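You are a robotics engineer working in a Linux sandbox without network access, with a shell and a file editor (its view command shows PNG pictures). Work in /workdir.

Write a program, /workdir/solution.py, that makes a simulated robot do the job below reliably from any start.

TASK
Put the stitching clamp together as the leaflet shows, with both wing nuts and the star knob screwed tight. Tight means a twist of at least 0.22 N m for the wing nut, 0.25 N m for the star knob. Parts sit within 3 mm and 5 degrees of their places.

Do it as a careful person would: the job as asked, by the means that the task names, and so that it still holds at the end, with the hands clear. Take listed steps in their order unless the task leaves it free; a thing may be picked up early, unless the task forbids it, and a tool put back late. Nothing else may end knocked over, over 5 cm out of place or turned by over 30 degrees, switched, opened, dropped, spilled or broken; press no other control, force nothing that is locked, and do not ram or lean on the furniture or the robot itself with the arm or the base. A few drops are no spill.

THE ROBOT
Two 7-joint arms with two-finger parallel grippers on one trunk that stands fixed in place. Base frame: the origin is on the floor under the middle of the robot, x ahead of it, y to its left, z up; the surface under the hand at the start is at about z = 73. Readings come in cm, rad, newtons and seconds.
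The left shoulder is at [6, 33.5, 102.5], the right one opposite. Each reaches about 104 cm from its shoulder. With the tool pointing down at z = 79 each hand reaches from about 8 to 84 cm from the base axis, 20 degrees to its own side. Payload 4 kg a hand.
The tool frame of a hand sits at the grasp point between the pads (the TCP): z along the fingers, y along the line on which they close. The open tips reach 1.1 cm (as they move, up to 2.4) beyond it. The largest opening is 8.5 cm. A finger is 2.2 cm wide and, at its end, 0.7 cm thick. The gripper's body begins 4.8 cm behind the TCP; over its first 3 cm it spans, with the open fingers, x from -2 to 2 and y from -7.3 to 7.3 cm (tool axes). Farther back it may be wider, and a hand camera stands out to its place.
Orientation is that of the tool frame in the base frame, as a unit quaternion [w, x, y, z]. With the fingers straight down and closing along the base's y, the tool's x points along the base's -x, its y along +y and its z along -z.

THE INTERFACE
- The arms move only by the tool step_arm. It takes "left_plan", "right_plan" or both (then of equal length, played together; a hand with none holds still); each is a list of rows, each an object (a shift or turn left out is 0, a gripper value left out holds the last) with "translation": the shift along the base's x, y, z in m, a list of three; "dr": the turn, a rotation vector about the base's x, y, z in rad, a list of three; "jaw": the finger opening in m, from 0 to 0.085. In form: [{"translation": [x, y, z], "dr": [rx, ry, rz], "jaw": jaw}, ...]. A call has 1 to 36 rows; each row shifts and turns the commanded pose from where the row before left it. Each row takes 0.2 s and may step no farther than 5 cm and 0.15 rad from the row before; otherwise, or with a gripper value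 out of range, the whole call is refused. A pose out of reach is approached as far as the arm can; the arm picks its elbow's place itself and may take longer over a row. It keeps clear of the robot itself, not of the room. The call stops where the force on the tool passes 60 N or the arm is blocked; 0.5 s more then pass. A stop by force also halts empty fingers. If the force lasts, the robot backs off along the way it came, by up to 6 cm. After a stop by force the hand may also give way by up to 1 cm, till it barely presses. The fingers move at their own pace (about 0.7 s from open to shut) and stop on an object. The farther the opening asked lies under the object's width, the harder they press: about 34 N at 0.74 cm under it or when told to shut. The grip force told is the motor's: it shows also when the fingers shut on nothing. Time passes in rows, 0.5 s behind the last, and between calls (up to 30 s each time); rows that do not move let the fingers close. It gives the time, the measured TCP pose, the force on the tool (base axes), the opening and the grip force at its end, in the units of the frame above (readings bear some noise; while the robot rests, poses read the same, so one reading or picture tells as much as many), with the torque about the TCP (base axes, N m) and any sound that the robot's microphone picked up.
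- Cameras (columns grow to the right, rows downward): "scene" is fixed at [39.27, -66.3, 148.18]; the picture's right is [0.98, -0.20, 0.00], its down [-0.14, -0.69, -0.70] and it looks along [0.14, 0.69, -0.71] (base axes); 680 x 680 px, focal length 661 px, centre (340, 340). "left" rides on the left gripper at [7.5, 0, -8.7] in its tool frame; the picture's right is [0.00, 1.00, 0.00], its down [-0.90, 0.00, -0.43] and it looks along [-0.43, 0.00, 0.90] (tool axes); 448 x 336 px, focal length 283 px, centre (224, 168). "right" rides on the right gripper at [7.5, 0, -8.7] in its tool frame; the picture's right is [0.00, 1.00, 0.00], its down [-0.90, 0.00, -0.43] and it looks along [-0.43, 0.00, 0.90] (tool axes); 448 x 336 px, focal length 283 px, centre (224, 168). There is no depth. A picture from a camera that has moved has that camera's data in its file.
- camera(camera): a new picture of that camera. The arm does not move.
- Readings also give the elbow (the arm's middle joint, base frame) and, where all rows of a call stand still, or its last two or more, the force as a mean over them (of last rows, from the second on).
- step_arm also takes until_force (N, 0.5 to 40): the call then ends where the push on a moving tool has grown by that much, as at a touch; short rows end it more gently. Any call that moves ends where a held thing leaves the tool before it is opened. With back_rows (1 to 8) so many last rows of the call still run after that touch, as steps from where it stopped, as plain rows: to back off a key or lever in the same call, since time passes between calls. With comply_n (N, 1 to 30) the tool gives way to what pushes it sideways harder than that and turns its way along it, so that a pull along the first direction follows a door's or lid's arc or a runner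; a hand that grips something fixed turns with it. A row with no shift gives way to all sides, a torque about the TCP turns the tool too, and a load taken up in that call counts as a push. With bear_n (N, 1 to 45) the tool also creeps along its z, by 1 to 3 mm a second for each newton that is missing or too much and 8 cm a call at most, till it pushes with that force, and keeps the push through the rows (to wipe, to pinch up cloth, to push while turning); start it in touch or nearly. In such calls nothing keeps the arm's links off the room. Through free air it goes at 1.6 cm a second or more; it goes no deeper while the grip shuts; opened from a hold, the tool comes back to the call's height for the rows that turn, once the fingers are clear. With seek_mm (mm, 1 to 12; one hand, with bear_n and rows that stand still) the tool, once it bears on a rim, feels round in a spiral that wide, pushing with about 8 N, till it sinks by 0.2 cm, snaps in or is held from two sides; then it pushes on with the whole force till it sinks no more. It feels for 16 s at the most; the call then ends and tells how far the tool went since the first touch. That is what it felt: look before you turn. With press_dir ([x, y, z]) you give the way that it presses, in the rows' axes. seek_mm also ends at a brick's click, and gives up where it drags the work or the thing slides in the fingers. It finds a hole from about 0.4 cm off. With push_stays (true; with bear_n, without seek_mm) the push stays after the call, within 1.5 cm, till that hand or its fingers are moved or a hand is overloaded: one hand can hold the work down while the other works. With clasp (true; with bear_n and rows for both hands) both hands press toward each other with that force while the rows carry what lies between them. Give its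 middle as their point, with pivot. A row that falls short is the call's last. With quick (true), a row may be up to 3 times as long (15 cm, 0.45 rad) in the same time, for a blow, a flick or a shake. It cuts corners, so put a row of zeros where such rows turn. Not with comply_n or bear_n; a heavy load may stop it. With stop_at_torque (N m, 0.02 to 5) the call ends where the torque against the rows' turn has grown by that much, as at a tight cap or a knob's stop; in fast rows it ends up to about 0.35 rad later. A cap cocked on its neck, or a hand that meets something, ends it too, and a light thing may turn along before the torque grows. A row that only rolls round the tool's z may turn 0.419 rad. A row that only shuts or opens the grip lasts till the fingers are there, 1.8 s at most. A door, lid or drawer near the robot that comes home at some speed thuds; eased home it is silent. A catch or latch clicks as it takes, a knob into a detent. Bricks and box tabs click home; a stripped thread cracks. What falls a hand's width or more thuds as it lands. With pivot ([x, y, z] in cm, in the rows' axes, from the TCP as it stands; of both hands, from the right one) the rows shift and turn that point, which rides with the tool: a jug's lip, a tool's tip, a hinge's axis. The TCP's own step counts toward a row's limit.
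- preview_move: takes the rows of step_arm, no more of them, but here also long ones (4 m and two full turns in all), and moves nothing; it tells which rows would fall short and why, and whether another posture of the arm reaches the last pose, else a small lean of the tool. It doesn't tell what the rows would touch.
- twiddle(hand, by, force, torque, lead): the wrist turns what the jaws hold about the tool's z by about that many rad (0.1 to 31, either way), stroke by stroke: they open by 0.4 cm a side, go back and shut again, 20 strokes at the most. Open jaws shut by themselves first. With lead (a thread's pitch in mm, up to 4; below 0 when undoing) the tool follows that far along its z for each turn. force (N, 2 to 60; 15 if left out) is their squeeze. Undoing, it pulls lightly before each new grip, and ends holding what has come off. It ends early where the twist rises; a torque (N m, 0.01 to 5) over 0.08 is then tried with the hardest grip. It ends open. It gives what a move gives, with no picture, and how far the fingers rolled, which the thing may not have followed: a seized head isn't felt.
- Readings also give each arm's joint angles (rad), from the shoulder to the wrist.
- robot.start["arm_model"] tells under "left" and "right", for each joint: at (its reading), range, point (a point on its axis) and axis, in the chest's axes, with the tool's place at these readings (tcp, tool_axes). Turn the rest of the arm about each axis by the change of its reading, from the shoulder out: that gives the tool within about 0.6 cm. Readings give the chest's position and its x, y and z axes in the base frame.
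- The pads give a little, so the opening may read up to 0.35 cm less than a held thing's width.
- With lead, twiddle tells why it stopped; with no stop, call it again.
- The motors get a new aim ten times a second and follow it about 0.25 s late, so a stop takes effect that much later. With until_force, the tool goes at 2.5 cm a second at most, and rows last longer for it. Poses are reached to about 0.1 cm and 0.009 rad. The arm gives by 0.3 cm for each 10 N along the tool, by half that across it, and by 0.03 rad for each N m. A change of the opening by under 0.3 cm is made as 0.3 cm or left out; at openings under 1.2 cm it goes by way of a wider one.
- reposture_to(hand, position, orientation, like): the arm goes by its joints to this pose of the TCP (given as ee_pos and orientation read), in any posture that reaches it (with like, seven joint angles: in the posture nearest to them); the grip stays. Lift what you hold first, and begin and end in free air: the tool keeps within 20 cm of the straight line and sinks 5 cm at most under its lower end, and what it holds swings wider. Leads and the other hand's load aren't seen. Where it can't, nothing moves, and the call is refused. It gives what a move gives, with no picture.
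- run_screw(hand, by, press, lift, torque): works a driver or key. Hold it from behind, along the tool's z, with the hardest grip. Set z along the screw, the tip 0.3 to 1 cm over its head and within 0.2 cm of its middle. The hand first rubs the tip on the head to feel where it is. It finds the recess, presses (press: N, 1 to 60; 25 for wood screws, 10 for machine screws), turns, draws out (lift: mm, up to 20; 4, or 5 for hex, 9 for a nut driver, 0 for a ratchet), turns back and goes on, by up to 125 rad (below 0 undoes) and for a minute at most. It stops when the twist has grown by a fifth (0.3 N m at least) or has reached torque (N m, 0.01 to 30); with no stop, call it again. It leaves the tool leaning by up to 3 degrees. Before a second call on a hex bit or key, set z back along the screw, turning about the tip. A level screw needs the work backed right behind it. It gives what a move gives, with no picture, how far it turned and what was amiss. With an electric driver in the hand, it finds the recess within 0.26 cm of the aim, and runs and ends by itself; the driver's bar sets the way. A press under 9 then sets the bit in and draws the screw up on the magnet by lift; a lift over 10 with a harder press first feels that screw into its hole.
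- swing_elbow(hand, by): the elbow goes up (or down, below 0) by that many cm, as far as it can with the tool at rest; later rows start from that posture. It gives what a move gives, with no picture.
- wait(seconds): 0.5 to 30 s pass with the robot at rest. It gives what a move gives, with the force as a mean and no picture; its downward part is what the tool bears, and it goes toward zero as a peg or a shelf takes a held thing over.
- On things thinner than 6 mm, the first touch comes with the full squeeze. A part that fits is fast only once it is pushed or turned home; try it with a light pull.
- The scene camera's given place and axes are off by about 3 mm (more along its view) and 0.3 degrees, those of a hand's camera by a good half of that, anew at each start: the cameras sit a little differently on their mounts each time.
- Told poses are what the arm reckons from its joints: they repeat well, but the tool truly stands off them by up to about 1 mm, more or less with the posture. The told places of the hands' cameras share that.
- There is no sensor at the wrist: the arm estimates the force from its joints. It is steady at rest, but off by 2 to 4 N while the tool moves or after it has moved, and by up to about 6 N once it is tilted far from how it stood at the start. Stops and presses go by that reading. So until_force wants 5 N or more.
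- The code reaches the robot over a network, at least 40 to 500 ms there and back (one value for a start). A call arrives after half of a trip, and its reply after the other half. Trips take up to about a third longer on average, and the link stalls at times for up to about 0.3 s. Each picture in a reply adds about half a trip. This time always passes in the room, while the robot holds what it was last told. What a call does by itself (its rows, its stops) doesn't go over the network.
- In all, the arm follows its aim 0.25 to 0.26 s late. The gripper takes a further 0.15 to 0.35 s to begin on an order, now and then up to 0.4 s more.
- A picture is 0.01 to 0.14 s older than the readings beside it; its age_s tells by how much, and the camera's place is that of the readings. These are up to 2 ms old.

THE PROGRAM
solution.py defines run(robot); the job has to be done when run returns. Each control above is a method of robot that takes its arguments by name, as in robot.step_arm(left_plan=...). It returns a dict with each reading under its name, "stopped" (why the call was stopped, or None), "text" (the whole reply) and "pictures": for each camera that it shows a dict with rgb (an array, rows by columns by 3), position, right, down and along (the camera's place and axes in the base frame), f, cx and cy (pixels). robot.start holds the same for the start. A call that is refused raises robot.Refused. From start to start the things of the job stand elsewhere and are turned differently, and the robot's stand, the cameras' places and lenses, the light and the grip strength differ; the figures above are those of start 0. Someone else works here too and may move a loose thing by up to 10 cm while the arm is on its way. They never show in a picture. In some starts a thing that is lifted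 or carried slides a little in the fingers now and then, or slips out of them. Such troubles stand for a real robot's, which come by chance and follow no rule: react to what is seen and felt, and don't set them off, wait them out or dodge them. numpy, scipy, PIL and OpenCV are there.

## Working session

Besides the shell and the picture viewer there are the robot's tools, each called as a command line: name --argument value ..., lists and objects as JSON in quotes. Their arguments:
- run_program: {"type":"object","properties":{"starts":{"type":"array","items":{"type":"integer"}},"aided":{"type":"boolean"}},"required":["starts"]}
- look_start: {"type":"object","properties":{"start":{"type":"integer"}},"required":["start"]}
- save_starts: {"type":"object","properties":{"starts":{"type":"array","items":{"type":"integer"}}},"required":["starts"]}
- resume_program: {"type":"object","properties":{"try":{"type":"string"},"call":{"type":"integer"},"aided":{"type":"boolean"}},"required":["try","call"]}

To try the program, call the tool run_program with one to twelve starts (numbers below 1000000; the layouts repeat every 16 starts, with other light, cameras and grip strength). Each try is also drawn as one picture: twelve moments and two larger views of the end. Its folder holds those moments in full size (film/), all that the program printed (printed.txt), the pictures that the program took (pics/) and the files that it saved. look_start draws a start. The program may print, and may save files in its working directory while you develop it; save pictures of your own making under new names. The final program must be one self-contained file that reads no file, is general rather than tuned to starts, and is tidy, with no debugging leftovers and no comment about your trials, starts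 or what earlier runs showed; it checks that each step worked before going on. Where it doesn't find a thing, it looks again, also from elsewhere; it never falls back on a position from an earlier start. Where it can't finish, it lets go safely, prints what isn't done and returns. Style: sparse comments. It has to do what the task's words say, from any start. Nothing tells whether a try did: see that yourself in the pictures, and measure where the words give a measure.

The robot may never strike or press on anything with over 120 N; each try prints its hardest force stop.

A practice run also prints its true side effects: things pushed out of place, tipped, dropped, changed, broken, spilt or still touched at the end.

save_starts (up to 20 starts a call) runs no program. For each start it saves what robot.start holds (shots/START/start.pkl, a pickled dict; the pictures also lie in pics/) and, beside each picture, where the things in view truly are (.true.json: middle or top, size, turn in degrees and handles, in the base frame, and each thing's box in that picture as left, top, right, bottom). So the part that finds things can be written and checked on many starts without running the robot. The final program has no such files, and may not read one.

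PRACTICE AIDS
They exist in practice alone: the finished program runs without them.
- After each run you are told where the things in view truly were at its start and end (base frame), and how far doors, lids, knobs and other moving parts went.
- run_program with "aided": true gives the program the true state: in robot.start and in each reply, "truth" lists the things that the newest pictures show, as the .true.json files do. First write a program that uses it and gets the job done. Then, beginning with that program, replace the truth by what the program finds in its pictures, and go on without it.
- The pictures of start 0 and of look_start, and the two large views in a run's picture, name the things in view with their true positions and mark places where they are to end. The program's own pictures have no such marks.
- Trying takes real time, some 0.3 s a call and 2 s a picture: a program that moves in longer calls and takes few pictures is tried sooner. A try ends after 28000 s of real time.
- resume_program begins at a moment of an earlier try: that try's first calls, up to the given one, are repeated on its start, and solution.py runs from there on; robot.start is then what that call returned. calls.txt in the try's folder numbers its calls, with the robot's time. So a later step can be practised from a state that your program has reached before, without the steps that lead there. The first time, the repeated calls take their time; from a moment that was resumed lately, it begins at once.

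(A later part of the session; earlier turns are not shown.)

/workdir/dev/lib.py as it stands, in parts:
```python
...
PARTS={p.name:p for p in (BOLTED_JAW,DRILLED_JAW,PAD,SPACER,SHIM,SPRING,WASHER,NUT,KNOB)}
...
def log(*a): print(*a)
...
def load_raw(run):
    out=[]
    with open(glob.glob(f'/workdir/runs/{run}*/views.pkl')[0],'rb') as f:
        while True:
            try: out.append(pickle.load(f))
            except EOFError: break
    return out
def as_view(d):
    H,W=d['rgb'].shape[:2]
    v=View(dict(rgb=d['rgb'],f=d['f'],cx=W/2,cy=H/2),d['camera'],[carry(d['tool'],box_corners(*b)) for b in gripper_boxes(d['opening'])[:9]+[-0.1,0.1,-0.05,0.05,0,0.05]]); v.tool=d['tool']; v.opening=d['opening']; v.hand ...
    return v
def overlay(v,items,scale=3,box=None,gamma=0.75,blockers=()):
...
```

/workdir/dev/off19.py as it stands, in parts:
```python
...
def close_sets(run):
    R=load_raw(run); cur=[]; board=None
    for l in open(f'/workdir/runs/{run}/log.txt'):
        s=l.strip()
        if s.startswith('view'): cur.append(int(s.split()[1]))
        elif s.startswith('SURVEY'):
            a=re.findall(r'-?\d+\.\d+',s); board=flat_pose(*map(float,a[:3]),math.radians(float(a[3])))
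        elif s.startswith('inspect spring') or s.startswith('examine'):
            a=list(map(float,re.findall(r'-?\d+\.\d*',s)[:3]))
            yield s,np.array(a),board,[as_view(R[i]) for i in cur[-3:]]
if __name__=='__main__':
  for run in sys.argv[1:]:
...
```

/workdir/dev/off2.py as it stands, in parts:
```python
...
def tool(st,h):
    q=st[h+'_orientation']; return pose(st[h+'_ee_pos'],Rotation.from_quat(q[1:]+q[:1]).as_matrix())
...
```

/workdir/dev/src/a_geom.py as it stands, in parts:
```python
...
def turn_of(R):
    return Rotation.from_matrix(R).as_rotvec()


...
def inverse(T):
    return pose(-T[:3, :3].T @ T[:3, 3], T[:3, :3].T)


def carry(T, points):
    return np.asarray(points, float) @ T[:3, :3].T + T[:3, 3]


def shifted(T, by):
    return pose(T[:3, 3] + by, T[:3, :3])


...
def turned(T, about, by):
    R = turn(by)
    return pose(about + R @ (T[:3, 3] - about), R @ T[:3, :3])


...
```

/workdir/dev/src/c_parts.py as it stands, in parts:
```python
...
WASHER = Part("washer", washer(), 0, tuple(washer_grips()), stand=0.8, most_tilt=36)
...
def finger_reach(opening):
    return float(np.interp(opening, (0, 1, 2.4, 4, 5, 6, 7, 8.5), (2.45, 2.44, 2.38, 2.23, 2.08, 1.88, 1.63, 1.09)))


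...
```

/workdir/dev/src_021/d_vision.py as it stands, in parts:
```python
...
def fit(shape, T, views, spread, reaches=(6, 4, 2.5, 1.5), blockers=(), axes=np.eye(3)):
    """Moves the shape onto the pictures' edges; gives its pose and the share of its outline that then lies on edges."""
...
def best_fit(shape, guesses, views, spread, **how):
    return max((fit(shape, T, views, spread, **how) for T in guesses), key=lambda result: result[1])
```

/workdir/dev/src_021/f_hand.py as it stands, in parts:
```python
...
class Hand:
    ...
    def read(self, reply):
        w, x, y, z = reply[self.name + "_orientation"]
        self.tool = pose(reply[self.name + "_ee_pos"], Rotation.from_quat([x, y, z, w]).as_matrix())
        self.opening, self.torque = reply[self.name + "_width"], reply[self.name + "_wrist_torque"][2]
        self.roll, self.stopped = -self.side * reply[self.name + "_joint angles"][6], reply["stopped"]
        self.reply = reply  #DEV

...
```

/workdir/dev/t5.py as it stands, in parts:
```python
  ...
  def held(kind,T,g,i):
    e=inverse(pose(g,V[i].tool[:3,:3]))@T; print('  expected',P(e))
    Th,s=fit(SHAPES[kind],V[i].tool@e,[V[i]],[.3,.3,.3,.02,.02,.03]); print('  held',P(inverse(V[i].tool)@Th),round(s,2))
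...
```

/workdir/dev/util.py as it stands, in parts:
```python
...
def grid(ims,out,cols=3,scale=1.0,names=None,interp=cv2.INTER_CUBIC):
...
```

```bash
cd /workdir; for r in runs/022_* runs/021_*; do echo $r $(grep -h "inhand star" $r/log.txt | awk '{print $(NF-2)}' | paste -sd' ') '|' $(grep -h "inhand wing" $r/log.txt | awk '{print $(NF-2)}' | paste -sd' ') '|' $(grep -h "inhand washer" $r/log.txt | awk '{print $(NF-2)}' | paste -sd' '); done; sed -n 1060,1137p runs/022_start47/log.txt | cut -c1-200 | grep -v "^      view"
```

```text
runs/022_start32 0.67 0.7 | 0.71 0.71 0.72 0.7 | 0.77 0.78 0.73 0.72 0.68 0.59
runs/022_start33 | | 0.72 0.74 0.72 0.62
runs/022_start35 0.65 0.67 | 0.76 0.73 0.7 0.72 | 0.57 0.6 0.67 0.67 0.62 0.74 0.69
runs/022_start37 0.55 0.56 | 0.37 0.38 0.7 0.69 | 0.71 0.68 0.64 0.59 0.56 0.53
runs/022_start39 0.46 0.48 0.44 0.49 | 0.61 0.67 0.46 0.41 | 0.51 0.53 0.59 0.51 0.68 0.42
runs/022_start41 0.6 0.62 | 0.7 0.74 0.45 0.45 | 0.67 0.67 0.67 0.72 0.7 0.73
runs/022_start42 0.62 0.64 | 0.71 0.65 0.72 0.67 | 0.79 0.79 0.75 0.7 0.61 0.58
runs/022_start43 0.71 0.68 | 0.74 0.65 0.69 0.75 | 0.66 0.66 0.71 0.68 0.71 0.72
runs/022_start44 | |
runs/022_start45 | | 0.6 0.65 0.58 0.51 0.64 0.6 0.49 0.59 0.41 0.53
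runs/022_start46 0.61 0.66 | 0.67 0.68 0.64 0.59 | 0.6 0.69 0.66 0.59 0.67 0.59
runs/022_start47 0.31 0.34 0.35 0.31 0.53 0.31 | 0.75 0.74 0.74 0.76 0.65 0.69 0.7 0.74 | 0.67 0.66 0.79 0.71 0.72 0.7 0.79 0.66
runs/021_start3 | |
runs/021_start4 | |
runs/021_start9 | |
   star knob [59.26 -26.69 74.50 y15.9 t0.0]
      1597.7 r n12 [ 27.96 -52.01  98.01] e[-0.04 -0.01  0.01] roll 1.55/1.51 q6 1.06/1.06 ez144 w8.48 0.1 F[-0.9  0.8 -0.5] Tz-0.07   
      1599.5 r n0 [ 28.   -52.    98.02] e[0.   0.   0.02] roll 1.53/1.51 q6 1.06/1.06 ez144 w8.48 0.0 F[-1.6  0.9 -0.7] Tz-0.07 reposture  
      1603.5 l n15 [61.2   6.13 92.92] e[-0.1  -0.16 -0.1 ] roll -1.42/-1.59 q6 1.36/1.34 ez130 w8.52 0.1 F[ 0.9 -0.5 -0.9] Tz0.07   
      1606.8 l n6 [61.17  6.22 92.91] e[-0.13 -0.07 -0.11] roll -0.04/0.40 q6 1.54/1.35 ez126 w8.52 0.1 F[ 1.6  0.9 -0.7] Tz-0.06   
  base [64.90 -0.17 74.48 y90.0 t0.1] 0.73
  on seat star knob [0.03 0.05 0.42 y15.9 t0.1] 0.16
  coloured True
      1612.4 l n16 [27.88 51.96 97.85] e[-0.12 -0.04 -0.15] roll -1.56/-1.50 q6 1.04/1.05 ez144 w8.52 0.0 F[ 1.7 -1.1 -1.1] Tz0.15   
      1615.7 l n0 [28.01 51.98 98.04] e[ 0.01 -0.02  0.04] roll -1.53/-1.50 q6 1.06/1.06 ez144 w8.52 0.0 F[ 1.5 -0.6 -1.3] Tz0.09 reposture  
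      1619.7 r n12 [ 59.23 -26.78  86.56] e[-0.03 -0.09 -0.01] roll 1.44/1.58 q6 1.00/1.00 ez134 w8.48 0.0 F[-0.5  0.2 -1.8] Tz-0.14   
      1622.8 r n6 [ 59.26 -26.75  86.54] e[-0.   -0.06 -0.03] roll 0.29/-0.40 q6 1.34/1.01 ez125 w8.48 0.1 F[-1.6 -0.1 -0.4] Tz0.07   
      1626.0 r n5 [ 59.27 -26.76  86.5 ] e[ 0.01 -0.07 -0.07] roll -1.19/-2.00 q6 1.53/1.00 ez119 w8.48 0.0 F[-0.5  0.6  0.7] Tz0.06   
  inspect star knob [59.32 -26.70 74.49 y15.5 t0.0] 0.67
  singly [0.76 0.79 0.78]
  identify star knob [59.30 -26.69 74.35 y15.8 t1.2] 0.77
    preview right every row is in reach
  way star knob 2.9 right pitch 0.75 Grip(yaw=0, width=4.0, tips=1.1, spare=0.6, cost=0, along=0, skew=0, pitches=(-3.0, -2.75, -2.5, -2.25, -2.0, -1.75, -1.5, -1.25, -1.0, -0.75, -0.5, -0.25, 0.0, 0.
      1638.7 r n13 [ 55.43 -27.89  81.38] e[ 0.03  0.02 -0.02] roll 0.23/0.75 q6 -0.59/0.62 ez135 w6.0 0.1 F[-1.3  2.3  2.1] Tz-0.29   
  last look [59.30 -26.67 74.35 y16.1 t1.2] 0.81 120
      1640.6 r n2 [ 56.75 -27.54  79.87] e[ 0.06 -0.02 -0.05] roll 0.24/0.75 q6 -0.60/0.63 ez133 w6.0 0.1 F[-1.   1.5  2.7] Tz-0.24   
      1642.8 r n4 [ 58.61 -26.92  77.7 ] e[ 0.05  0.02 -0.07] roll 0.25/0.71 q6 -0.61/0.64 ez131 w6.0 0.0 F[-1.1  1.7  2.5] Tz-0.19 {'until_force': 10}  
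      1644.7 r n2 [ 58.61 -26.92  77.72] e[ 0.05  0.02 -0.05] roll 0.25/0.71 q6 -0.61/0.64 ez131 w4.0 20.5 F[-1.1  1.8  2.5] Tz-0.19   
      1646.2 r n3 [ 58.62 -26.93  78.73] e[ 0.06  0.01 -0.04] roll 0.24/0.71 q6 -0.58/0.62 ez132 w4.0 20.4 F[-0.1  0.8  0.4] Tz-0.14   
      1649.7 r n13 [48.63  1.06 79.26] e[ 0.02 -0.02 -0.1 ] roll 0.39/1.32 q6 -0.41/0.57 ez131 w4.0 20.5 F[0.2 2.9 0.2] Tz-0.03   
      1652.0 r n9 [48.7   1.1  77.99] e[0.09 0.02 0.63] roll 0.40/1.32 q6 -0.45/0.59 ez130 w4.0 20.7 F[0.1 1.4 1.5] Tz0.02 {'until_force': 5} stopped in row 7 (right hand): the force on the tool chang
      1653.3 r n2 [48.71  1.1  78.09] e[0.01 0.   0.  ] roll 0.40/1.32 q6 -0.44/0.59 ez130 w4.0 21.0 F[0.  2.4 1.4] Tz-0.13   
      1655.0 r n2 [48.72  1.1  78.1 ] e[0.02 0.   0.01] roll 0.40/1.32 q6 -0.44/0.59 ez130 w5.2 0.0 F[0.1 2.3 1.6] Tz-0.11   
      1656.5 r n3 [48.74  1.04 84.07] e[ 0.04 -0.06 -0.02] roll 0.34/1.32 q6 -0.28/0.47 ez134 w5.2 0.1 F[0.7 2.6 0.5] Tz-0.35   
      1660.9 r n17 [48.91  1.74 86.61] e[-0.09 -0.01  0.04] roll 1.52/2.00 q6 1.21/1.06 ez129 w8.48 0.0 F[-0.4  0.4  0.7] Tz-0.13   
      1663.7 r n5 [48.93  1.76 86.62] e[-0.07  0.01  0.05] roll 0.60/0.41 q6 1.05/1.04 ez133 w8.48 0.0 F[-1.4  1.  -0.3] Tz-0.06   
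      1667.0 r n6 [48.96  1.72 86.56] e[-0.04 -0.03 -0.01] roll -0.96/-1.60 q6 1.33/1.04 ez126 w8.48 0.0 F[-0.9  1.  -0.6] Tz-0.02   
  inspect star knob [49.15 1.76 74.50 y59.0 t0.0] 0.74
  singly [0.84 0.77 0.8 ]
      1673.6 r n20 [ 27.96 -52.03  98.11] e[-0.04 -0.03  0.11] roll 1.55/1.51 q6 1.06/1.07 ez144 w8.48 0.0 F[-1.1 -0.7 -1.2] Tz-0.02   
      1675.4 r n0 [ 27.95 -52.01  97.99] e[-0.05 -0.01 -0.01] roll 1.54/1.51 q6 1.06/1.06 ez145 w8.48 0.0 F[-1.8  0.8 -0.6] Tz0.0 reposture  
    preview left every row is in reach
  way star knob 1.7 left pitch 0.0 Grip(yaw=0, width=4.0, tips=1.1, spare=0.6, cost=0, along=0, skew=0, pitches=(-3.0, -2.75, -2.5, -2.25, -2.0, -1.75, -1.5, -1.25, -1.0, -0.75, -0.5, -0.25, 0.0, 0.25
      1680.3 l n14 [49.24  1.88 81.65] e[0.09 0.12 0.04] roll -0.29/-0.43 q6 0.88/0.88 ez132 w6.04 0.0 F[ 1.2 -2.  -1.7] Tz-0.14   
  last look [49.17 1.73 74.49 y59.2 t0.0] 0.74 117
      1682.2 l n2 [49.18  1.87 79.68] e[0.01 0.14 0.08] roll -0.29/-0.43 q6 0.84/0.84 ez132 w6.04 0.0 F[ 1.1 -0.2 -1.4] Tz0.1   
      1683.9 l n3 [49.27  1.85 77.89] e[0.1  0.12 0.07] roll -0.28/-0.43 q6 0.80/0.80 ez131 w6.04 0.2 F[ 1.7 -1.5 -1.2] Tz-0.04 {'until_force': 10}  
      1685.8 l n2 [49.28  1.83 77.92] e[0.11 0.1  0.1 ] roll -0.28/-0.43 q6 0.80/0.80 ez131 w4.0 21.1 F[ 1.7 -1.4 -1.1] Tz-0.05   
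      1687.3 l n3 [49.27  1.84 78.91] e[0.1  0.11 0.09] roll -0.29/-0.43 q6 0.82/0.82 ez131 w4.0 21.0 F[ 1.  -1.1 -1. ] Tz-0.22   
      1691.6 l n13 [60.94  2.17 88.63] e[0.04 0.12 0.07] roll 1.73/2.09 q6 1.40/1.29 ez125 w4.0 20.5 F[ 1.5 -1.3 -1.6] Tz0.08   
  inhand star knob fit [ 0.08 -0.    0.  ] 0.31 true False
      1693.7 l n3 [67.36  2.18 88.62] e[0.06 0.14 0.06] roll 1.83/2.04 q6 1.58/1.52 ez120 w4.0 21.2 F[ 0.9 -1.  -2.3] Tz0.07   
  inhand star knob fit [-0.07  0.   -0.  ] 0.34 true False
  base [64.84 -0.26 74.58 y89.7 t0.1] 0.66
      1695.9 l n2 [64.95  4.63 87.54] e[0.08 0.11 0.11] roll 1.72/2.03 q6 1.44/1.35 ez123 w4.0 21.2 F[ 2.7 -1.6 -2.3] Tz-0.27   
      1697.2 l n2 [64.89  4.58 86.53] e[0.02 0.06 0.1 ] roll 1.71/2.03 q6 1.42/1.33 ez123 w4.0 20.9 F[ 1.4 -2.8 -1.7] Tz-0.02   
      1698.7 l n3 [64.89  4.65 86.52] e[0.05 0.18 0.19] roll 1.71/2.02 q6 1.42/1.33 ez123 w4.0 20.6 F[-0.5  0.4  0.1] Tz-0.12   
      1700.2 l n3 [64.91  4.54 86.53] e[0.09 0.2  0.29] roll 1.70/2.02 q6 1.42/1.32 ez123 w4.0 20.9 F[1.2 1.1 1. ] Tz-0.22   
      1701.9 l n9 [64.91  4.54 86.54] e[0.09 0.2  1.25] roll 1.70/2.02 q6 1.42/1.32 ez123 w4.0 20.2 F[ 2.  -0.7 -1.6] Tz-0.2 {'until_force': 5} stopped in row 4 (left hand): the force on the tool chan
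  touch depth -0.41
      1704.8 l n10 [64.91  4.53 86.53] e[-0.1   0.06  0.19] roll 1.70/2.02 q6 1.42/1.32 ez123 w4.0 21.0 F[-1.   0.7  2.1] Tz-0.13   
  circle 0.12 sank 0.01
      1707.7 l n10 [64.98  4.48 86.52] e[-0.08  0.05  0.18] roll 1.70/2.02 q6 1.42/1.32 ez123 w4.0 21.0 F[-1.4  1.2  1.8] Tz0.0   
  circle 0.18 sank 0.02
      1710.6 l n10 [64.97  4.49 86.52] e[-0.13  0.09  0.18] roll 1.70/2.02 q6 1.42/1.32 ez123 w4.0 20.7 F[-1.   1.9  2.6] Tz0.09   
  circle 0.24 sank 0.02
      1713.6 l n10 [65.04  4.41 86.53] e[-0.11  0.05  0.19] roll 1.70/2.02 q6 1.41/1.31 ez123 w4.0 20.8 F[-1.6  2.   2.8] Tz-0.11   
  circle 0.3 sank 0.01
  left to go 1.43
      1715.7 l n2 [65.07  4.19 87.38] e[-0.08 -0.17 -0.05] roll 1.71/2.02 q6 1.42/1.32 ez123 w4.0 20.7 F[ 0.6 -0.9 -0.4] Tz-0.08   
      1717.0 l n2 [67.22  1.82 88.53] e[-0.03 -0.19 -0.07] roll 1.81/2.04 q6 1.56/1.49 ez120 w4.0 21.1 F[ 1.6 -1.  -1.3] Tz-0.15   
```

```bash
cd /workdir/dev; export OMP_NUM_THREADS=1 OPENBLAS_NUM_THREADS=1; cat > off26.py <<'E'
from lib import *
R=load_raw('022_start47')
ims=[]
for i,d in enumerate(R):
    if d['part']=='star knob' or i in (168,169):
        v=as_view(d); print(i)
        ims.append(overlay(v,[(d['part'],d['tool']@d['held'])],scale=2)[172:,148:748])
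grid(ims[:8],'/workdir/v/a.png',3)
E
python3 off26.py
```

```text
168
169
230
231
232
233
264
265
```

View /workdir/v/a.png

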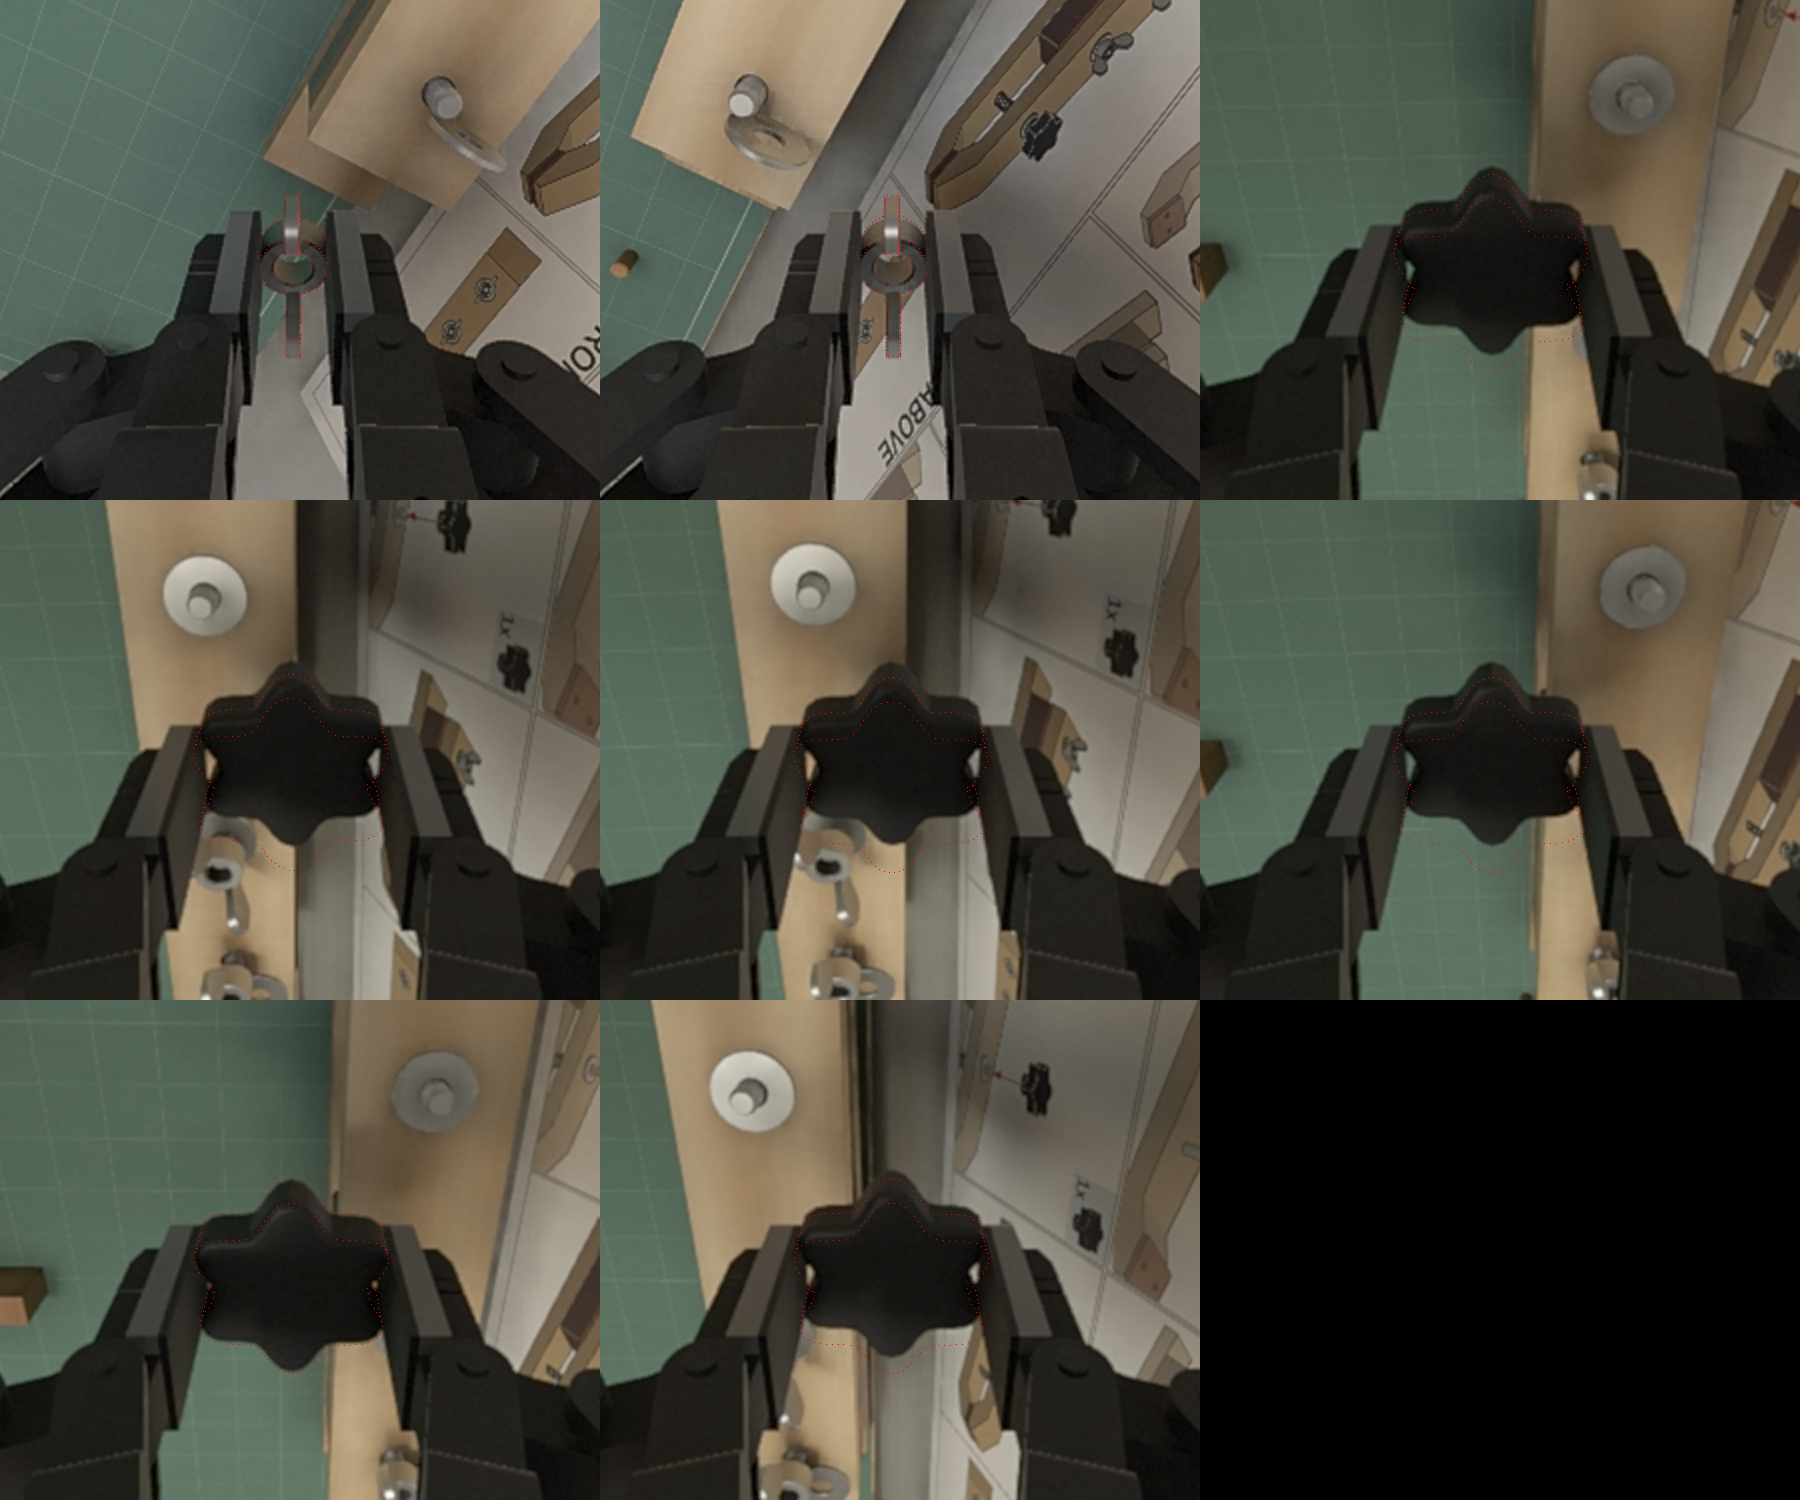

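```bash
cd /workdir/dev; export OMP_NUM_THREADS=1 OPENBLAS_NUM_THREADS=1; cat > off28.py <<'E'
from lib import *
import time
def slid_fit(part,view,held):
    how = {"axes": view.tool[:3, :3], "reaches": (3, 2, 1.5)}
    T, share = fit(part.shape, view.tool @ held, [view], (0.05, 0.02, 0.01, 0.005, 0.005, 0.03), **how)
    pads = Z * (finger_reach(view.opening) - 1)
    out=[]
    guesses = [view.tool @ shifted(turned(held, pads, Y * pitch), (x, 0, z))
               for x, z, pitch in itertools.product((-0.6, -0.3, 0, 0.3, 0.6), (0, 0.3, 0.6), (-0.12, 0, 0.12))]
    out.append(best_fit(part.shape, guesses, [view], (0.2, 0.02, 0.15, 0.005, 0.04, 0.03), **how))
    guesses = [view.tool @ shifted(held, (x, 0, z)) for x, z in itertools.product((-0.3, 0, 0.3), (0, 0.2, 0.4, 0.6))]
    out.append(best_fit(part.shape, guesses, [view], (0.1, 0.02, 0.1, 0.005, 0.005, 0.03), **how))
    if part is WASHER:
        mid=carry(held,part.shape.middle)
        guesses = [view.tool @ shifted(turned(held, mid, Y * pitch), (0, 0, z)) for pitch,z in itertools.product(np.arange(-4,5)*0.15,(-0.3,0,0.3))]
        out.append(best_fit(part.shape, guesses, [view], (0.15, 0.02, 0.15, 0.005, 0.08, 0.03), **how))
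    return (T,share),out
def d(view,held,T,part):
    H=inverse(view.tool)@T; m=part.shape.middle
    return f"{(carry(H,m)-carry(held,m)).round(2)} p{turn_of(H[:3,:3]@held[:3,:3].T)[1]:.2f}"
if __name__=='__main__':
  for run in sys.argv[1:]:
    R=load_raw(run)
    L=open(f'/workdir/runs/{run}/log.txt').read().split('\n')
    for i,r in enumerate(R):
        part=PARTS.get(r['part'])
        if part and not part.face:
            v=as_view(r); (T,s),out=slid_fit(part,v,r['held'])
            k=L.index(f'      view {i}'); touch=next((l.split()[-1] for l in L[k:k+16] if 'touch depth' in l),'-')
            print(run[-2:],i,part.name[:6].ljust(6),f'{s:.2f}','touch',touch.ljust(5),' | '.join(f"{b-s:+.2f} {d(v,r['held'],S,part)}" for S,b in out))
E
python3 off28.py $(cd ../runs; ls -d 022_*) > /tmp/o28.txt; grep -c . /tmp/o28.txt; grep -v washer /tmp/o28.txt | awk '{ if ($7+0>0.05) print }'; echo; grep washer /tmp/o28.txt | awk '{ if ($7+0>0.07 || $4+0<0.52) print }'
```

```text
159
32 120 wing n 0.71 touch 0.35  +0.00 [-0.05  0.    0.01] p-0.00 | +0.00 [-0.03  0.   -0.02] p-0.00
32 121 wing n 0.71 touch 0.35  +0.01 [-0.03  0.01 -0.04] p-0.02 | +0.00 [-0.01  0.01 -0.04] p-0.00
32 128 wing n 0.72 touch 0.27  +0.02 [-0.03  0.    0.1 ] p0.00 | +0.02 [-0.25  0.    0.41] p-0.00
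32 129 wing n 0.70 touch 0.27  +0.01 [0.07 0.   0.03] p-0.09 | +0.00 [0.05 0.   0.01] p-0.00
32 150 star k 0.67 touch 0.27  +0.05 [ 0.   -0.    0.03] p0.03 | +0.02 [-0.06 -0.    0.1 ] p0.00
32 151 star k 0.70 touch 0.27  +0.06 [ 0.08  0.   -0.07] p0.06 | +0.03 [-0.06 -0.    0.1 ] p0.00
33 39 spring 0.63 touch 0.62  +0.10 [-0.3   0.01  0.55] p0.09 | +0.07 [-0.   -0.    0.18] p0.00
35 131 wing n 0.70 touch 0.25  +0.02 [-0.23 -0.    0.26] p0.10 | +0.02 [-0.07 -0.01 -0.05] p-0.00
35 132 wing n 0.72 touch 0.25  +0.07 [-0.33  0.    0.36] p0.01 | +0.06 [-0.35  0.    0.4 ] p0.00
35 139 star k 0.65 touch 0.29  +0.08 [-0.04 -0.01  0.04] p0.04 | +0.05 [-0.13 -0.01  0.14] p0.00
35 140 star k 0.67 touch 0.29  +0.09 [-0.06 -0.    0.06] p0.03 | +0.06 [-0.12 -0.01  0.12] p0.00
37 104 wing n 0.37 touch 0.19  +0.08 [-0.36  0.    0.56] p0.01 | +0.08 [-0.36  0.    0.56] p0.00
37 105 wing n 0.38 touch 0.19  +0.01 [-0.01 -0.02  0.05] p0.12 | +0.01 [-0.24 -0.02  0.25] p0.00
37 116 wing n 0.70 touch 0.23  +0.02 [-0.17 -0.01  0.27] p-0.02 | +0.02 [-0.09 -0.01  0.15] p-0.00
37 117 wing n 0.69 touch 0.23  -0.00 [-0.2  -0.01  0.18] p-0.00 | +0.01 [-0.06 -0.01 -0.03] p-0.00
37 138 star k 0.55 touch 0.22  +0.14 [ 0.02 -0.01  0.09] p0.04 | +0.11 [-0.05 -0.01  0.17] p0.00
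37 139 star k 0.56 touch 0.22  +0.18 [ 0.02 -0.01  0.1 ] p0.04 | +0.13 [-0.07 -0.01  0.2 ] p0.00
39 55 spring 0.61 touch 0.6   +0.10 [-0.18 -0.    0.46] p0.08 | +0.07 [-0.06 -0.02  0.44] p-0.00
39 56 spring 0.63 touch 0.6   +0.06 [-0.11  0.    0.04] p-0.13 | +0.02 [-0.31 -0.01  0.6 ] p0.00
39 113 wing n 0.46 touch 0.26  +0.01 [ 0.08 -0.   -0.01] p-0.02 | -0.00 [0.07 0.   0.01] p-0.00
39 114 wing n 0.41 touch 0.26  +0.02 [-0.2 -0.   0.3] p0.08 | +0.01 [0.06 0.   0.04] p-0.00
41 50 spring 0.70 touch 0.57  +0.10 [-0.29  0.01  0.28] p0.02 | +0.09 [-0.27  0.    0.23] p0.00
41 51 spring 0.66 touch 0.57  +0.09 [-0.33 -0.    0.39] p0.02 | +0.08 [-0.31 -0.    0.37] p0.00
41 106 wing n 0.70 touch 0.24  +0.01 [-0.04  0.   -0.05] p-0.01 | +0.00 [-0.04  0.   -0.05] p-0.00
41 107 wing n 0.74 touch 0.24  +0.02 [-0.3   0.    0.37] p0.01 | +0.03 [-0.38  0.    0.51] p0.00
41 114 wing n 0.45 touch 0.24  -0.00 [-0.22 -0.01  0.28] p0.00 | -0.00 [-0.03 -0.03  0.03] p0.00
41 115 wing n 0.45 touch 0.24  +0.03 [-0.13 -0.01  0.27] p-0.11 | +0.03 [-0.35 -0.01  0.52] p0.00
41 122 star k 0.60 touch 0.23  +0.16 [-0.03  0.    0.11] p0.04 | +0.12 [-0.1  -0.    0.18] p0.01
41 123 star k 0.62 touch 0.23  +0.16 [-0.03  0.    0.1 ] p0.04 | +0.12 [-0.1   0.    0.18] p0.00
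42 81 spring 0.63 touch 0.58  +0.11 [-0.44  0.    0.67] p-0.16 | +0.09 [-0.03 -0.01  0.24] p-0.00
42 82 spring 0.64 touch 0.58  +0.13 [-0.02 -0.01  0.28] p0.00 | +0.10 [-0.04 -0.    0.25] p0.00
42 133 wing n 0.71 touch 0.24  +0.01 [-0.28 -0.    0.31] p-0.00 | +0.01 [-0.25 -0.    0.26] p-0.00
42 134 wing n 0.65 touch 0.24  -0.00 [ 0.02 -0.01 -0.05] p0.00 | +0.00 [-0.   -0.01 -0.03] p0.00
42 141 wing n 0.72 touch 0.28  +0.01 [-0.24  0.    0.27] p0.00 | +0.01 [-0.23  0.    0.25] p0.00
42 142 wing n 0.67 touch 0.28  +0.01 [ 0.    0.   -0.04] p0.01 | +0.01 [-0.01  0.   -0.02] p0.00
42 149 star k 0.62 touch 0.24  +0.11 [ 0.   -0.    0.07] p0.04 | +0.08 [-0.07 -0.01  0.15] p0.00
42 150 star k 0.64 touch 0.24  +0.13 [-0.03  0.    0.11] p0.03 | +0.10 [-0.09 -0.    0.18] p0.00
43 78 spring 0.65 touch 0.57  +0.10 [-0.13 -0.01  0.08] p-0.14 | +0.07 [-0.01 -0.02  0.2 ] p-0.00
43 79 spring 0.69 touch 0.57  +0.06 [-0.11 -0.    0.02] p-0.14 | +0.03 [-0.32  0.    0.57] p-0.00
43 174 wing n 0.74 touch 0.25  +0.02 [-0.22  0.01  0.34] p-0.00 | +0.02 [-0.27  0.01  0.4 ] p-0.00
43 175 wing n 0.65 touch 0.25  +0.01 [-0.13  0.01  0.23] p-0.00 | +0.01 [-0.08  0.01  0.15] p-0.00
43 182 wing n 0.69 touch 0.21  +0.06 [-0.38  0.01  0.57] p0.01 | +0.06 [-0.3   0.01  0.45] p0.00
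43 183 wing n 0.75 touch 0.21  +0.08 [-0.36  0.    0.54] p-0.00 | +0.08 [-0.36  0.    0.54] p-0.00
43 190 star k 0.71 touch 0.25  +0.09 [ 0.09 -0.   -0.07] p0.07 | +0.04 [-0.06 -0.01  0.11] p0.00
43 191 star k 0.68 touch 0.25  +0.09 [ 0.08 -0.   -0.06] p0.06 | +0.04 [-0.06 -0.01  0.11] p0.00
44 58 spring 0.62 touch 0.5   +0.11 [-0.3   0.01  0.62] p0.00 | +0.11 [-0.3   0.01  0.62] p-0.00
44 59 spring 0.59 touch 0.5   +0.13 [-0.38 -0.    0.29] p-0.14 | +0.13 [-0.32  0.    0.62] p-0.00
45 76 spring 0.51 touch 0.57  +0.08 [-0.21  0.01  0.2 ] p0.05 | +0.07 [-0.27  0.    0.44] p-0.00
45 77 spring 0.52 touch 0.57  +0.10 [-0.45  0.    0.62] p-0.16 | +0.05 [-0.34  0.    0.72] p-0.00
46 54 spring 0.64 touch 0.59  +0.10 [-0.22 -0.    0.5 ] p0.07 | +0.10 [ 0.   -0.02  0.17] p0.00
46 109 wing n 0.67 touch 0.23  +0.08 [-0.33  0.    0.5 ] p0.03 | +0.06 [-0.35  0.    0.53] p0.00
46 110 wing n 0.68 touch 0.23  +0.09 [-0.32 -0.    0.48] p0.01 | +0.08 [-0.35 -0.    0.51] p0.00
46 117 wing n 0.64 touch 0.26  +0.03 [-0.27  0.    0.34] p0.00 | +0.03 [-0.3   0.    0.39] p0.00
46 118 wing n 0.59 touch 0.26  +0.01 [ 0.07  0.   -0.08] p-0.02 | +0.01 [ 0.05  0.   -0.05] p-0.00
46 125 star k 0.61 touch 0.25  +0.14 [0.02 0.   0.08] p0.04 | +0.10 [-0.05 -0.    0.16] p0.00
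46 126 star k 0.66 touch 0.25  +0.15 [ 0.02 -0.    0.08] p0.04 | +0.09 [-0.04 -0.    0.15] p0.00
47 186 wing n 0.65 touch 0.34  +0.10 [ 0.11 -0.   -0.15] p-0.12 | +0.02 [ 0.03 -0.01 -0.09] p-0.00
47 187 wing n 0.69 touch 0.34  +0.11 [ 0.09  0.01 -0.11] p-0.15 | +0.01 [-0.24  0.    0.22] p0.00

32 109 washer 0.59 touch 0.58  +0.10 [-0.4  -0.01  0.53] p-0.03 | +0.10 [-0.22  0.    0.28] p0.00 | +0.10 [-0.05  0.01  0.03] p0.04
35 78 washer 0.57 touch 0.14  +0.10 [-0.41  0.    0.48] p-0.10 | +0.08 [-0.31  0.01  0.29] p0.00 | +0.03 [-0.01  0.02 -0.13] p0.07
35 79 washer 0.60 touch 0.14  +0.14 [-0.35 -0.    0.35] p-0.01 | +0.14 [-0.35 -0.    0.35] p-0.00 | +0.10 [-0.17  0.01  0.1 ] p0.04
35 86 washer 0.67 touch 0.16  +0.10 [-0.27 -0.01  0.34] p-0.01 | +0.10 [-0.23 -0.    0.28] p0.00 | +0.05 [-0.02 -0.    0.07] p-0.06
37 96 washer 0.56 touch 0.57  +0.09 [-0.4   0.    0.58] p-0.13 | +0.04 [-0.24 -0.01  0.26] p-0.00 | +0.06 [-0.21  0.01  0.31] p-0.07
37 97 washer 0.53 touch 0.57  +0.09 [-0.42  0.    0.54] p-0.03 | +0.09 [-0.31 -0.    0.39] p-0.00 | +0.03 [-0.05  0.    0.03] p0.05
39 71 washer 0.51 touch 0.59  +0.08 [-0.34 -0.    0.51] p-0.02 | +0.08 [-0.26 -0.    0.41] p-0.00 | +0.06 [-0.08 -0.01  0.25] p-0.09
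39 80 washer 0.51 touch 0.15  +0.08 [-0.29 -0.01  0.32] p-0.01 | +0.08 [-0.25 -0.01  0.27] p0.00 | +0.05 [ 0.03 -0.02 -0.14] p0.06
39 88 washer 0.42 touch 0.56  +0.02 [-0.27  0.    0.4 ] p-0.11 | +0.01 [ 0.06 -0.   -0.03] p-0.00 | +0.03 [ 0.04 -0.   -0.01] p-0.03
41 66 washer 0.67 touch -     +0.08 [-0.39  0.    0.52] p-0.02 | +0.07 [-0.23 -0.    0.28] p0.00 | +0.04 [-0.06  0.    0.03] p0.03
41 90 washer 0.70 touch -     +0.10 [-0.25 -0.    0.29] p0.01 | +0.10 [-0.24 -0.    0.28] p0.00 | +0.08 [-0.08  0.    0.03] p0.04
42 121 washer 0.61 touch 0.53  +0.15 [-0.37 -0.    0.58] p-0.11 | +0.11 [-0.22 -0.    0.32] p-0.00 | +0.10 [-0.18 -0.    0.32] p-0.06
42 122 washer 0.58 touch 0.53  +0.11 [-0.31 -0.    0.47] p-0.04 | +0.10 [-0.26 -0.    0.38] p-0.00 | +0.08 [-0.07  0.01  0.11] p0.04
45 92 washer 0.60 touch 0.14  +0.13 [-0.41 -0.    0.54] p-0.03 | +0.11 [-0.28  0.    0.36] p-0.00 | +0.09 [-0.16  0.01  0.29] p-0.09
45 115 washer 0.51 touch 0.57  +0.07 [-0.29 -0.01  0.35] p0.00 | +0.07 [-0.32 -0.01  0.39] p-0.00 | +0.04 [-0.03 -0.01 -0.01] p0.06
45 124 washer 0.49 touch 0.28  +0.22 [-0.12 -0.02 -0.02] p-0.18 | +0.04 [-0.07 -0.01 -0.08] p-0.00 | +0.27 [-0.22 -0.02  0.14] p-0.27
45 125 washer 0.59 touch 0.28  +0.20 [-0.21 -0.02  0.05] p-0.14 | +0.04 [-0.05 -0.01 -0.1 ] p-0.00 | +0.19 [-0.15 -0.01 -0.01] p-0.15
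45 126 washer 0.41 touch 0.36  +0.22 [-0.09 -0.01 -0.07] p-0.15 | +0.07 [-0.35 -0.02  0.13] p-0.00 | +0.27 [-0.14 -0.01  0.06] p-0.26
45 127 washer 0.53 touch 0.36  +0.22 [-0.11 -0.01 -0.02] p-0.15 | +0.01 [-0.    0.01 -0.08] p-0.00 | +0.23 [-0.12 -0.01 -0.  ] p-0.18
```

```bash
cd /workdir; grep "^47 2[3-6]\|^39 1[23]" /tmp/o28.txt; echo; grep -h "  held" runs/0[12]*/log.txt | awk '{ if ($NF > $7+0.1) print }' | head -40
```

```text
39 121 star k 0.46 touch -0.04 +0.22 [-0.06 -0.    0.42] p0.03 | +0.22 [-0.11 -0.    0.48] p0.00
39 122 star k 0.48 touch -0.04 +0.25 [-0.04 -0.    0.39] p0.04 | +0.22 [-0.11 -0.    0.47] p0.00
39 123 star k 0.44 touch -0.25 +0.23 [-0.17 -0.01  0.43] p0.01 | +0.23 [-0.18 -0.01  0.44] p0.00
39 124 star k 0.49 touch -0.25 +0.21 [-0.14 -0.01  0.4 ] p0.02 | +0.20 [-0.15 -0.01  0.4 ] p0.00
47 230 star k 0.31 touch -0.41 +0.43 [-0.07  0.    0.55] p0.03 | +0.42 [-0.13  0.    0.62] p0.00
47 231 star k 0.34 touch -0.41 +0.35 [-0.09  0.    0.86] p0.01 | +0.35 [-0.05  0.01  0.82] p-0.00
47 232 star k 0.35 touch -     +0.36 [0.14 0.   0.66] p0.11 | +0.27 [0.08 0.   0.76] p0.00
47 233 star k 0.31 touch -     +0.46 [0.01 0.   0.83] p0.05 | +0.31 [0.1  0.   0.75] p0.00
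47 264 star k 0.53 touch -0.34 +0.20 [-0.11 -0.01  0.18] p0.02 | +0.19 [-0.15 -0.01  0.24] p0.00
47 265 star k 0.31 touch -0.34 +0.39 [-0.14 -0.    0.66] p0.01 | +0.38 [-0.13 -0.01  0.65] p0.00

  held [-0.00 0.01 -0.02 y0.2 t0.4] 0.64 slid [-0.07 -0.01 -0.13 y-0.1 t0.4] 0.81
  held [-0.01 0.02 -0.02 y0.1 t0.3] 0.64 slid [-0.08 -0.01 -0.13 y-0.1 t0.4] 0.82
  held [-0.02 0.00 0.00 y0.2 t0.1] 0.66 slid [-0.11 0.07 -0.27 y-0.0 t4.5] 0.78
  held [0.06 0.02 -0.02 y-0.1 t0.4] 0.55 slid [0.17 0.01 -0.15 y0.1 t0.6] 0.83
  held [0.06 0.04 -0.02 y-0.2 t0.4] 0.61 slid [0.16 0.01 -0.14 y0.1 t0.5] 0.81
  held [-0.02 -0.00 -0.00 y0.0 t0.0] 0.53 slid [-0.25 0.14 -0.34 y0.0 t0.2] 0.68
  held [0.01 0.00 0.00 y0.0 t0.0] 0.55 slid [0.02 -0.00 0.22 y0.5 t9.7] 0.68
  held [0.01 0.01 0.00 y0.0 t0.0] 0.52 slid [0.00 -0.00 0.21 y0.6 t10.7] 0.68
  held [0.02 0.01 0.00 y0.9 t0.4] 0.45 slid [0.24 0.00 -0.12 y0.2 t0.3] 0.84
  held [-0.01 0.01 -0.00 y0.8 t0.1] 0.36 slid [0.24 0.00 -0.11 y0.1 t0.7] 0.83
  held [-0.02 0.00 -0.00 y0.9 t0.1] 0.36 slid [-0.12 -0.01 -0.37 y-0.2 t0.5] 0.78
  held [-0.03 0.01 -0.00 y0.9 t0.2] 0.31 slid [-0.12 -0.02 -0.36 y0.1 t0.8] 0.76
  held [-0.05 0.01 0.00 y0.3 t0.1] 0.71 slid [-0.15 0.09 -0.29 y-0.1 t4.0] 0.82
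  held [-0.02 -0.04 -0.00 y-0.3 t0.1] 0.48 slid [-0.09 0.01 -0.26 y0.0 t2.0] 0.82
  held [-0.02 -0.04 -0.00 y-0.4 t0.2] 0.49 slid [-0.09 0.01 -0.26 y-0.0 t1.9] 0.82
  held [-0.02 0.00 -0.02 y-0.2 t0.2] 0.68 slid [0.08 0.00 -0.10 y-0.1 t0.6] 0.79
  held [-0.01 0.00 -0.01 y-0.2 t0.5] 0.69 slid [0.14 0.01 -0.21 y0.1 t0.3] 0.8
  held [-0.05 0.03 -0.03 y0.0 t0.3] 0.51 slid [0.04 -0.01 -0.29 y0.0 t0.2] 0.63
  held [-0.05 -0.00 -0.03 y-0.3 t0.1] 0.45 slid [0.06 -0.00 -0.29 y0.1 t0.6] 0.63
  held [-0.03 0.00 0.00 y0.0 t0.0] 0.53 slid [-0.65 -0.01 -0.64 y-0.1 t6.7] 0.81
  held [0.02 0.01 -0.00 y0.0 t0.1] 0.58 slid [-0.65 -0.02 -0.62 y-0.0 t7.1] 0.85
  held [-0.05 -0.01 -0.01 y-0.2 t0.1] 0.62 slid [-0.11 0.01 -0.11 y0.1 t0.7] 0.8
  held [-0.04 -0.00 -0.01 y-0.2 t0.1] 0.62 slid [-0.12 0.02 -0.11 y0.0 t0.8] 0.77
  held [-0.04 -0.00 -0.01 y-0.6 t0.4] 0.67 slid [0.12 -0.00 -0.24 y0.1 t0.7] 0.78
  held [0.05 -0.01 -0.01 y-0.6 t0.1] 0.51 slid [0.10 0.02 -0.15 y0.1 t0.1] 0.74
  held [0.04 0.01 -0.01 y-0.5 t0.2] 0.54 slid [0.08 0.01 -0.15 y-0.1 t0.2] 0.72
  held [-0.07 0.01 -0.00 y-0.6 t0.3] 0.39 slid [-0.00 0.02 -0.54 y0.1 t0.2] 0.76
  held [-0.04 0.06 -0.00 y-0.5 t0.1] 0.35 slid [0.01 -0.01 -0.53 y-0.0 t0.3] 0.8
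  held [0.01 0.01 -0.02 y0.1 t0.2] 0.66 slid [-0.06 -0.01 -0.13 y-0.2 t0.5] 0.81
  held [-0.00 0.01 -0.02 y0.2 t0.2] 0.62 slid [-0.06 -0.01 -0.13 y-0.1 t0.5] 0.82
  held [-0.08 0.02 -0.04 y-0.7 t0.3] 0.24 slid [0.04 -0.01 -0.84 y0.2 t0.9] 0.68
  held [-0.11 0.01 -0.06 y-1.1 t0.5] 0.24 slid [0.03 0.00 -0.81 y0.2 t1.2] 0.65
  held [-0.06 0.03 0.01 y0.7 t0.6] 0.61 slid [-0.07 -0.01 -0.24 y0.1 t0.8] 0.88
  held [-0.07 0.03 0.00 y0.4 t0.4] 0.59 slid [-0.08 -0.01 -0.23 y0.0 t0.6] 0.89
  held [0.02 0.00 -0.02 y0.3 t0.1] 0.66 slid [-0.05 -0.01 -0.11 y-0.0 t0.6] 0.77
  held [0.02 0.01 -0.02 y0.3 t0.1] 0.65 slid [-0.05 -0.01 -0.10 y0.0 t0.7] 0.8
  held [-0.00 -0.00 -0.00 y0.6 t0.3] 0.58 slid [0.12 0.00 -0.18 y0.0 t0.1] 0.68
  held [-0.03 0.01 -0.01 y-1.1 t0.5] 0.64 slid [0.16 0.00 -0.25 y-0.2 t0.2] 0.78
  held [0.06 0.01 -0.01 y-0.5 t0.2] 0.5 slid [0.11 0.02 -0.16 y-0.1 t0.4] 0.73
  held [0.06 0.03 -0.02 y0.1 t0.3] 0.59 slid [0.09 0.03 -0.13 y0.1 t0.2] 0.74
```

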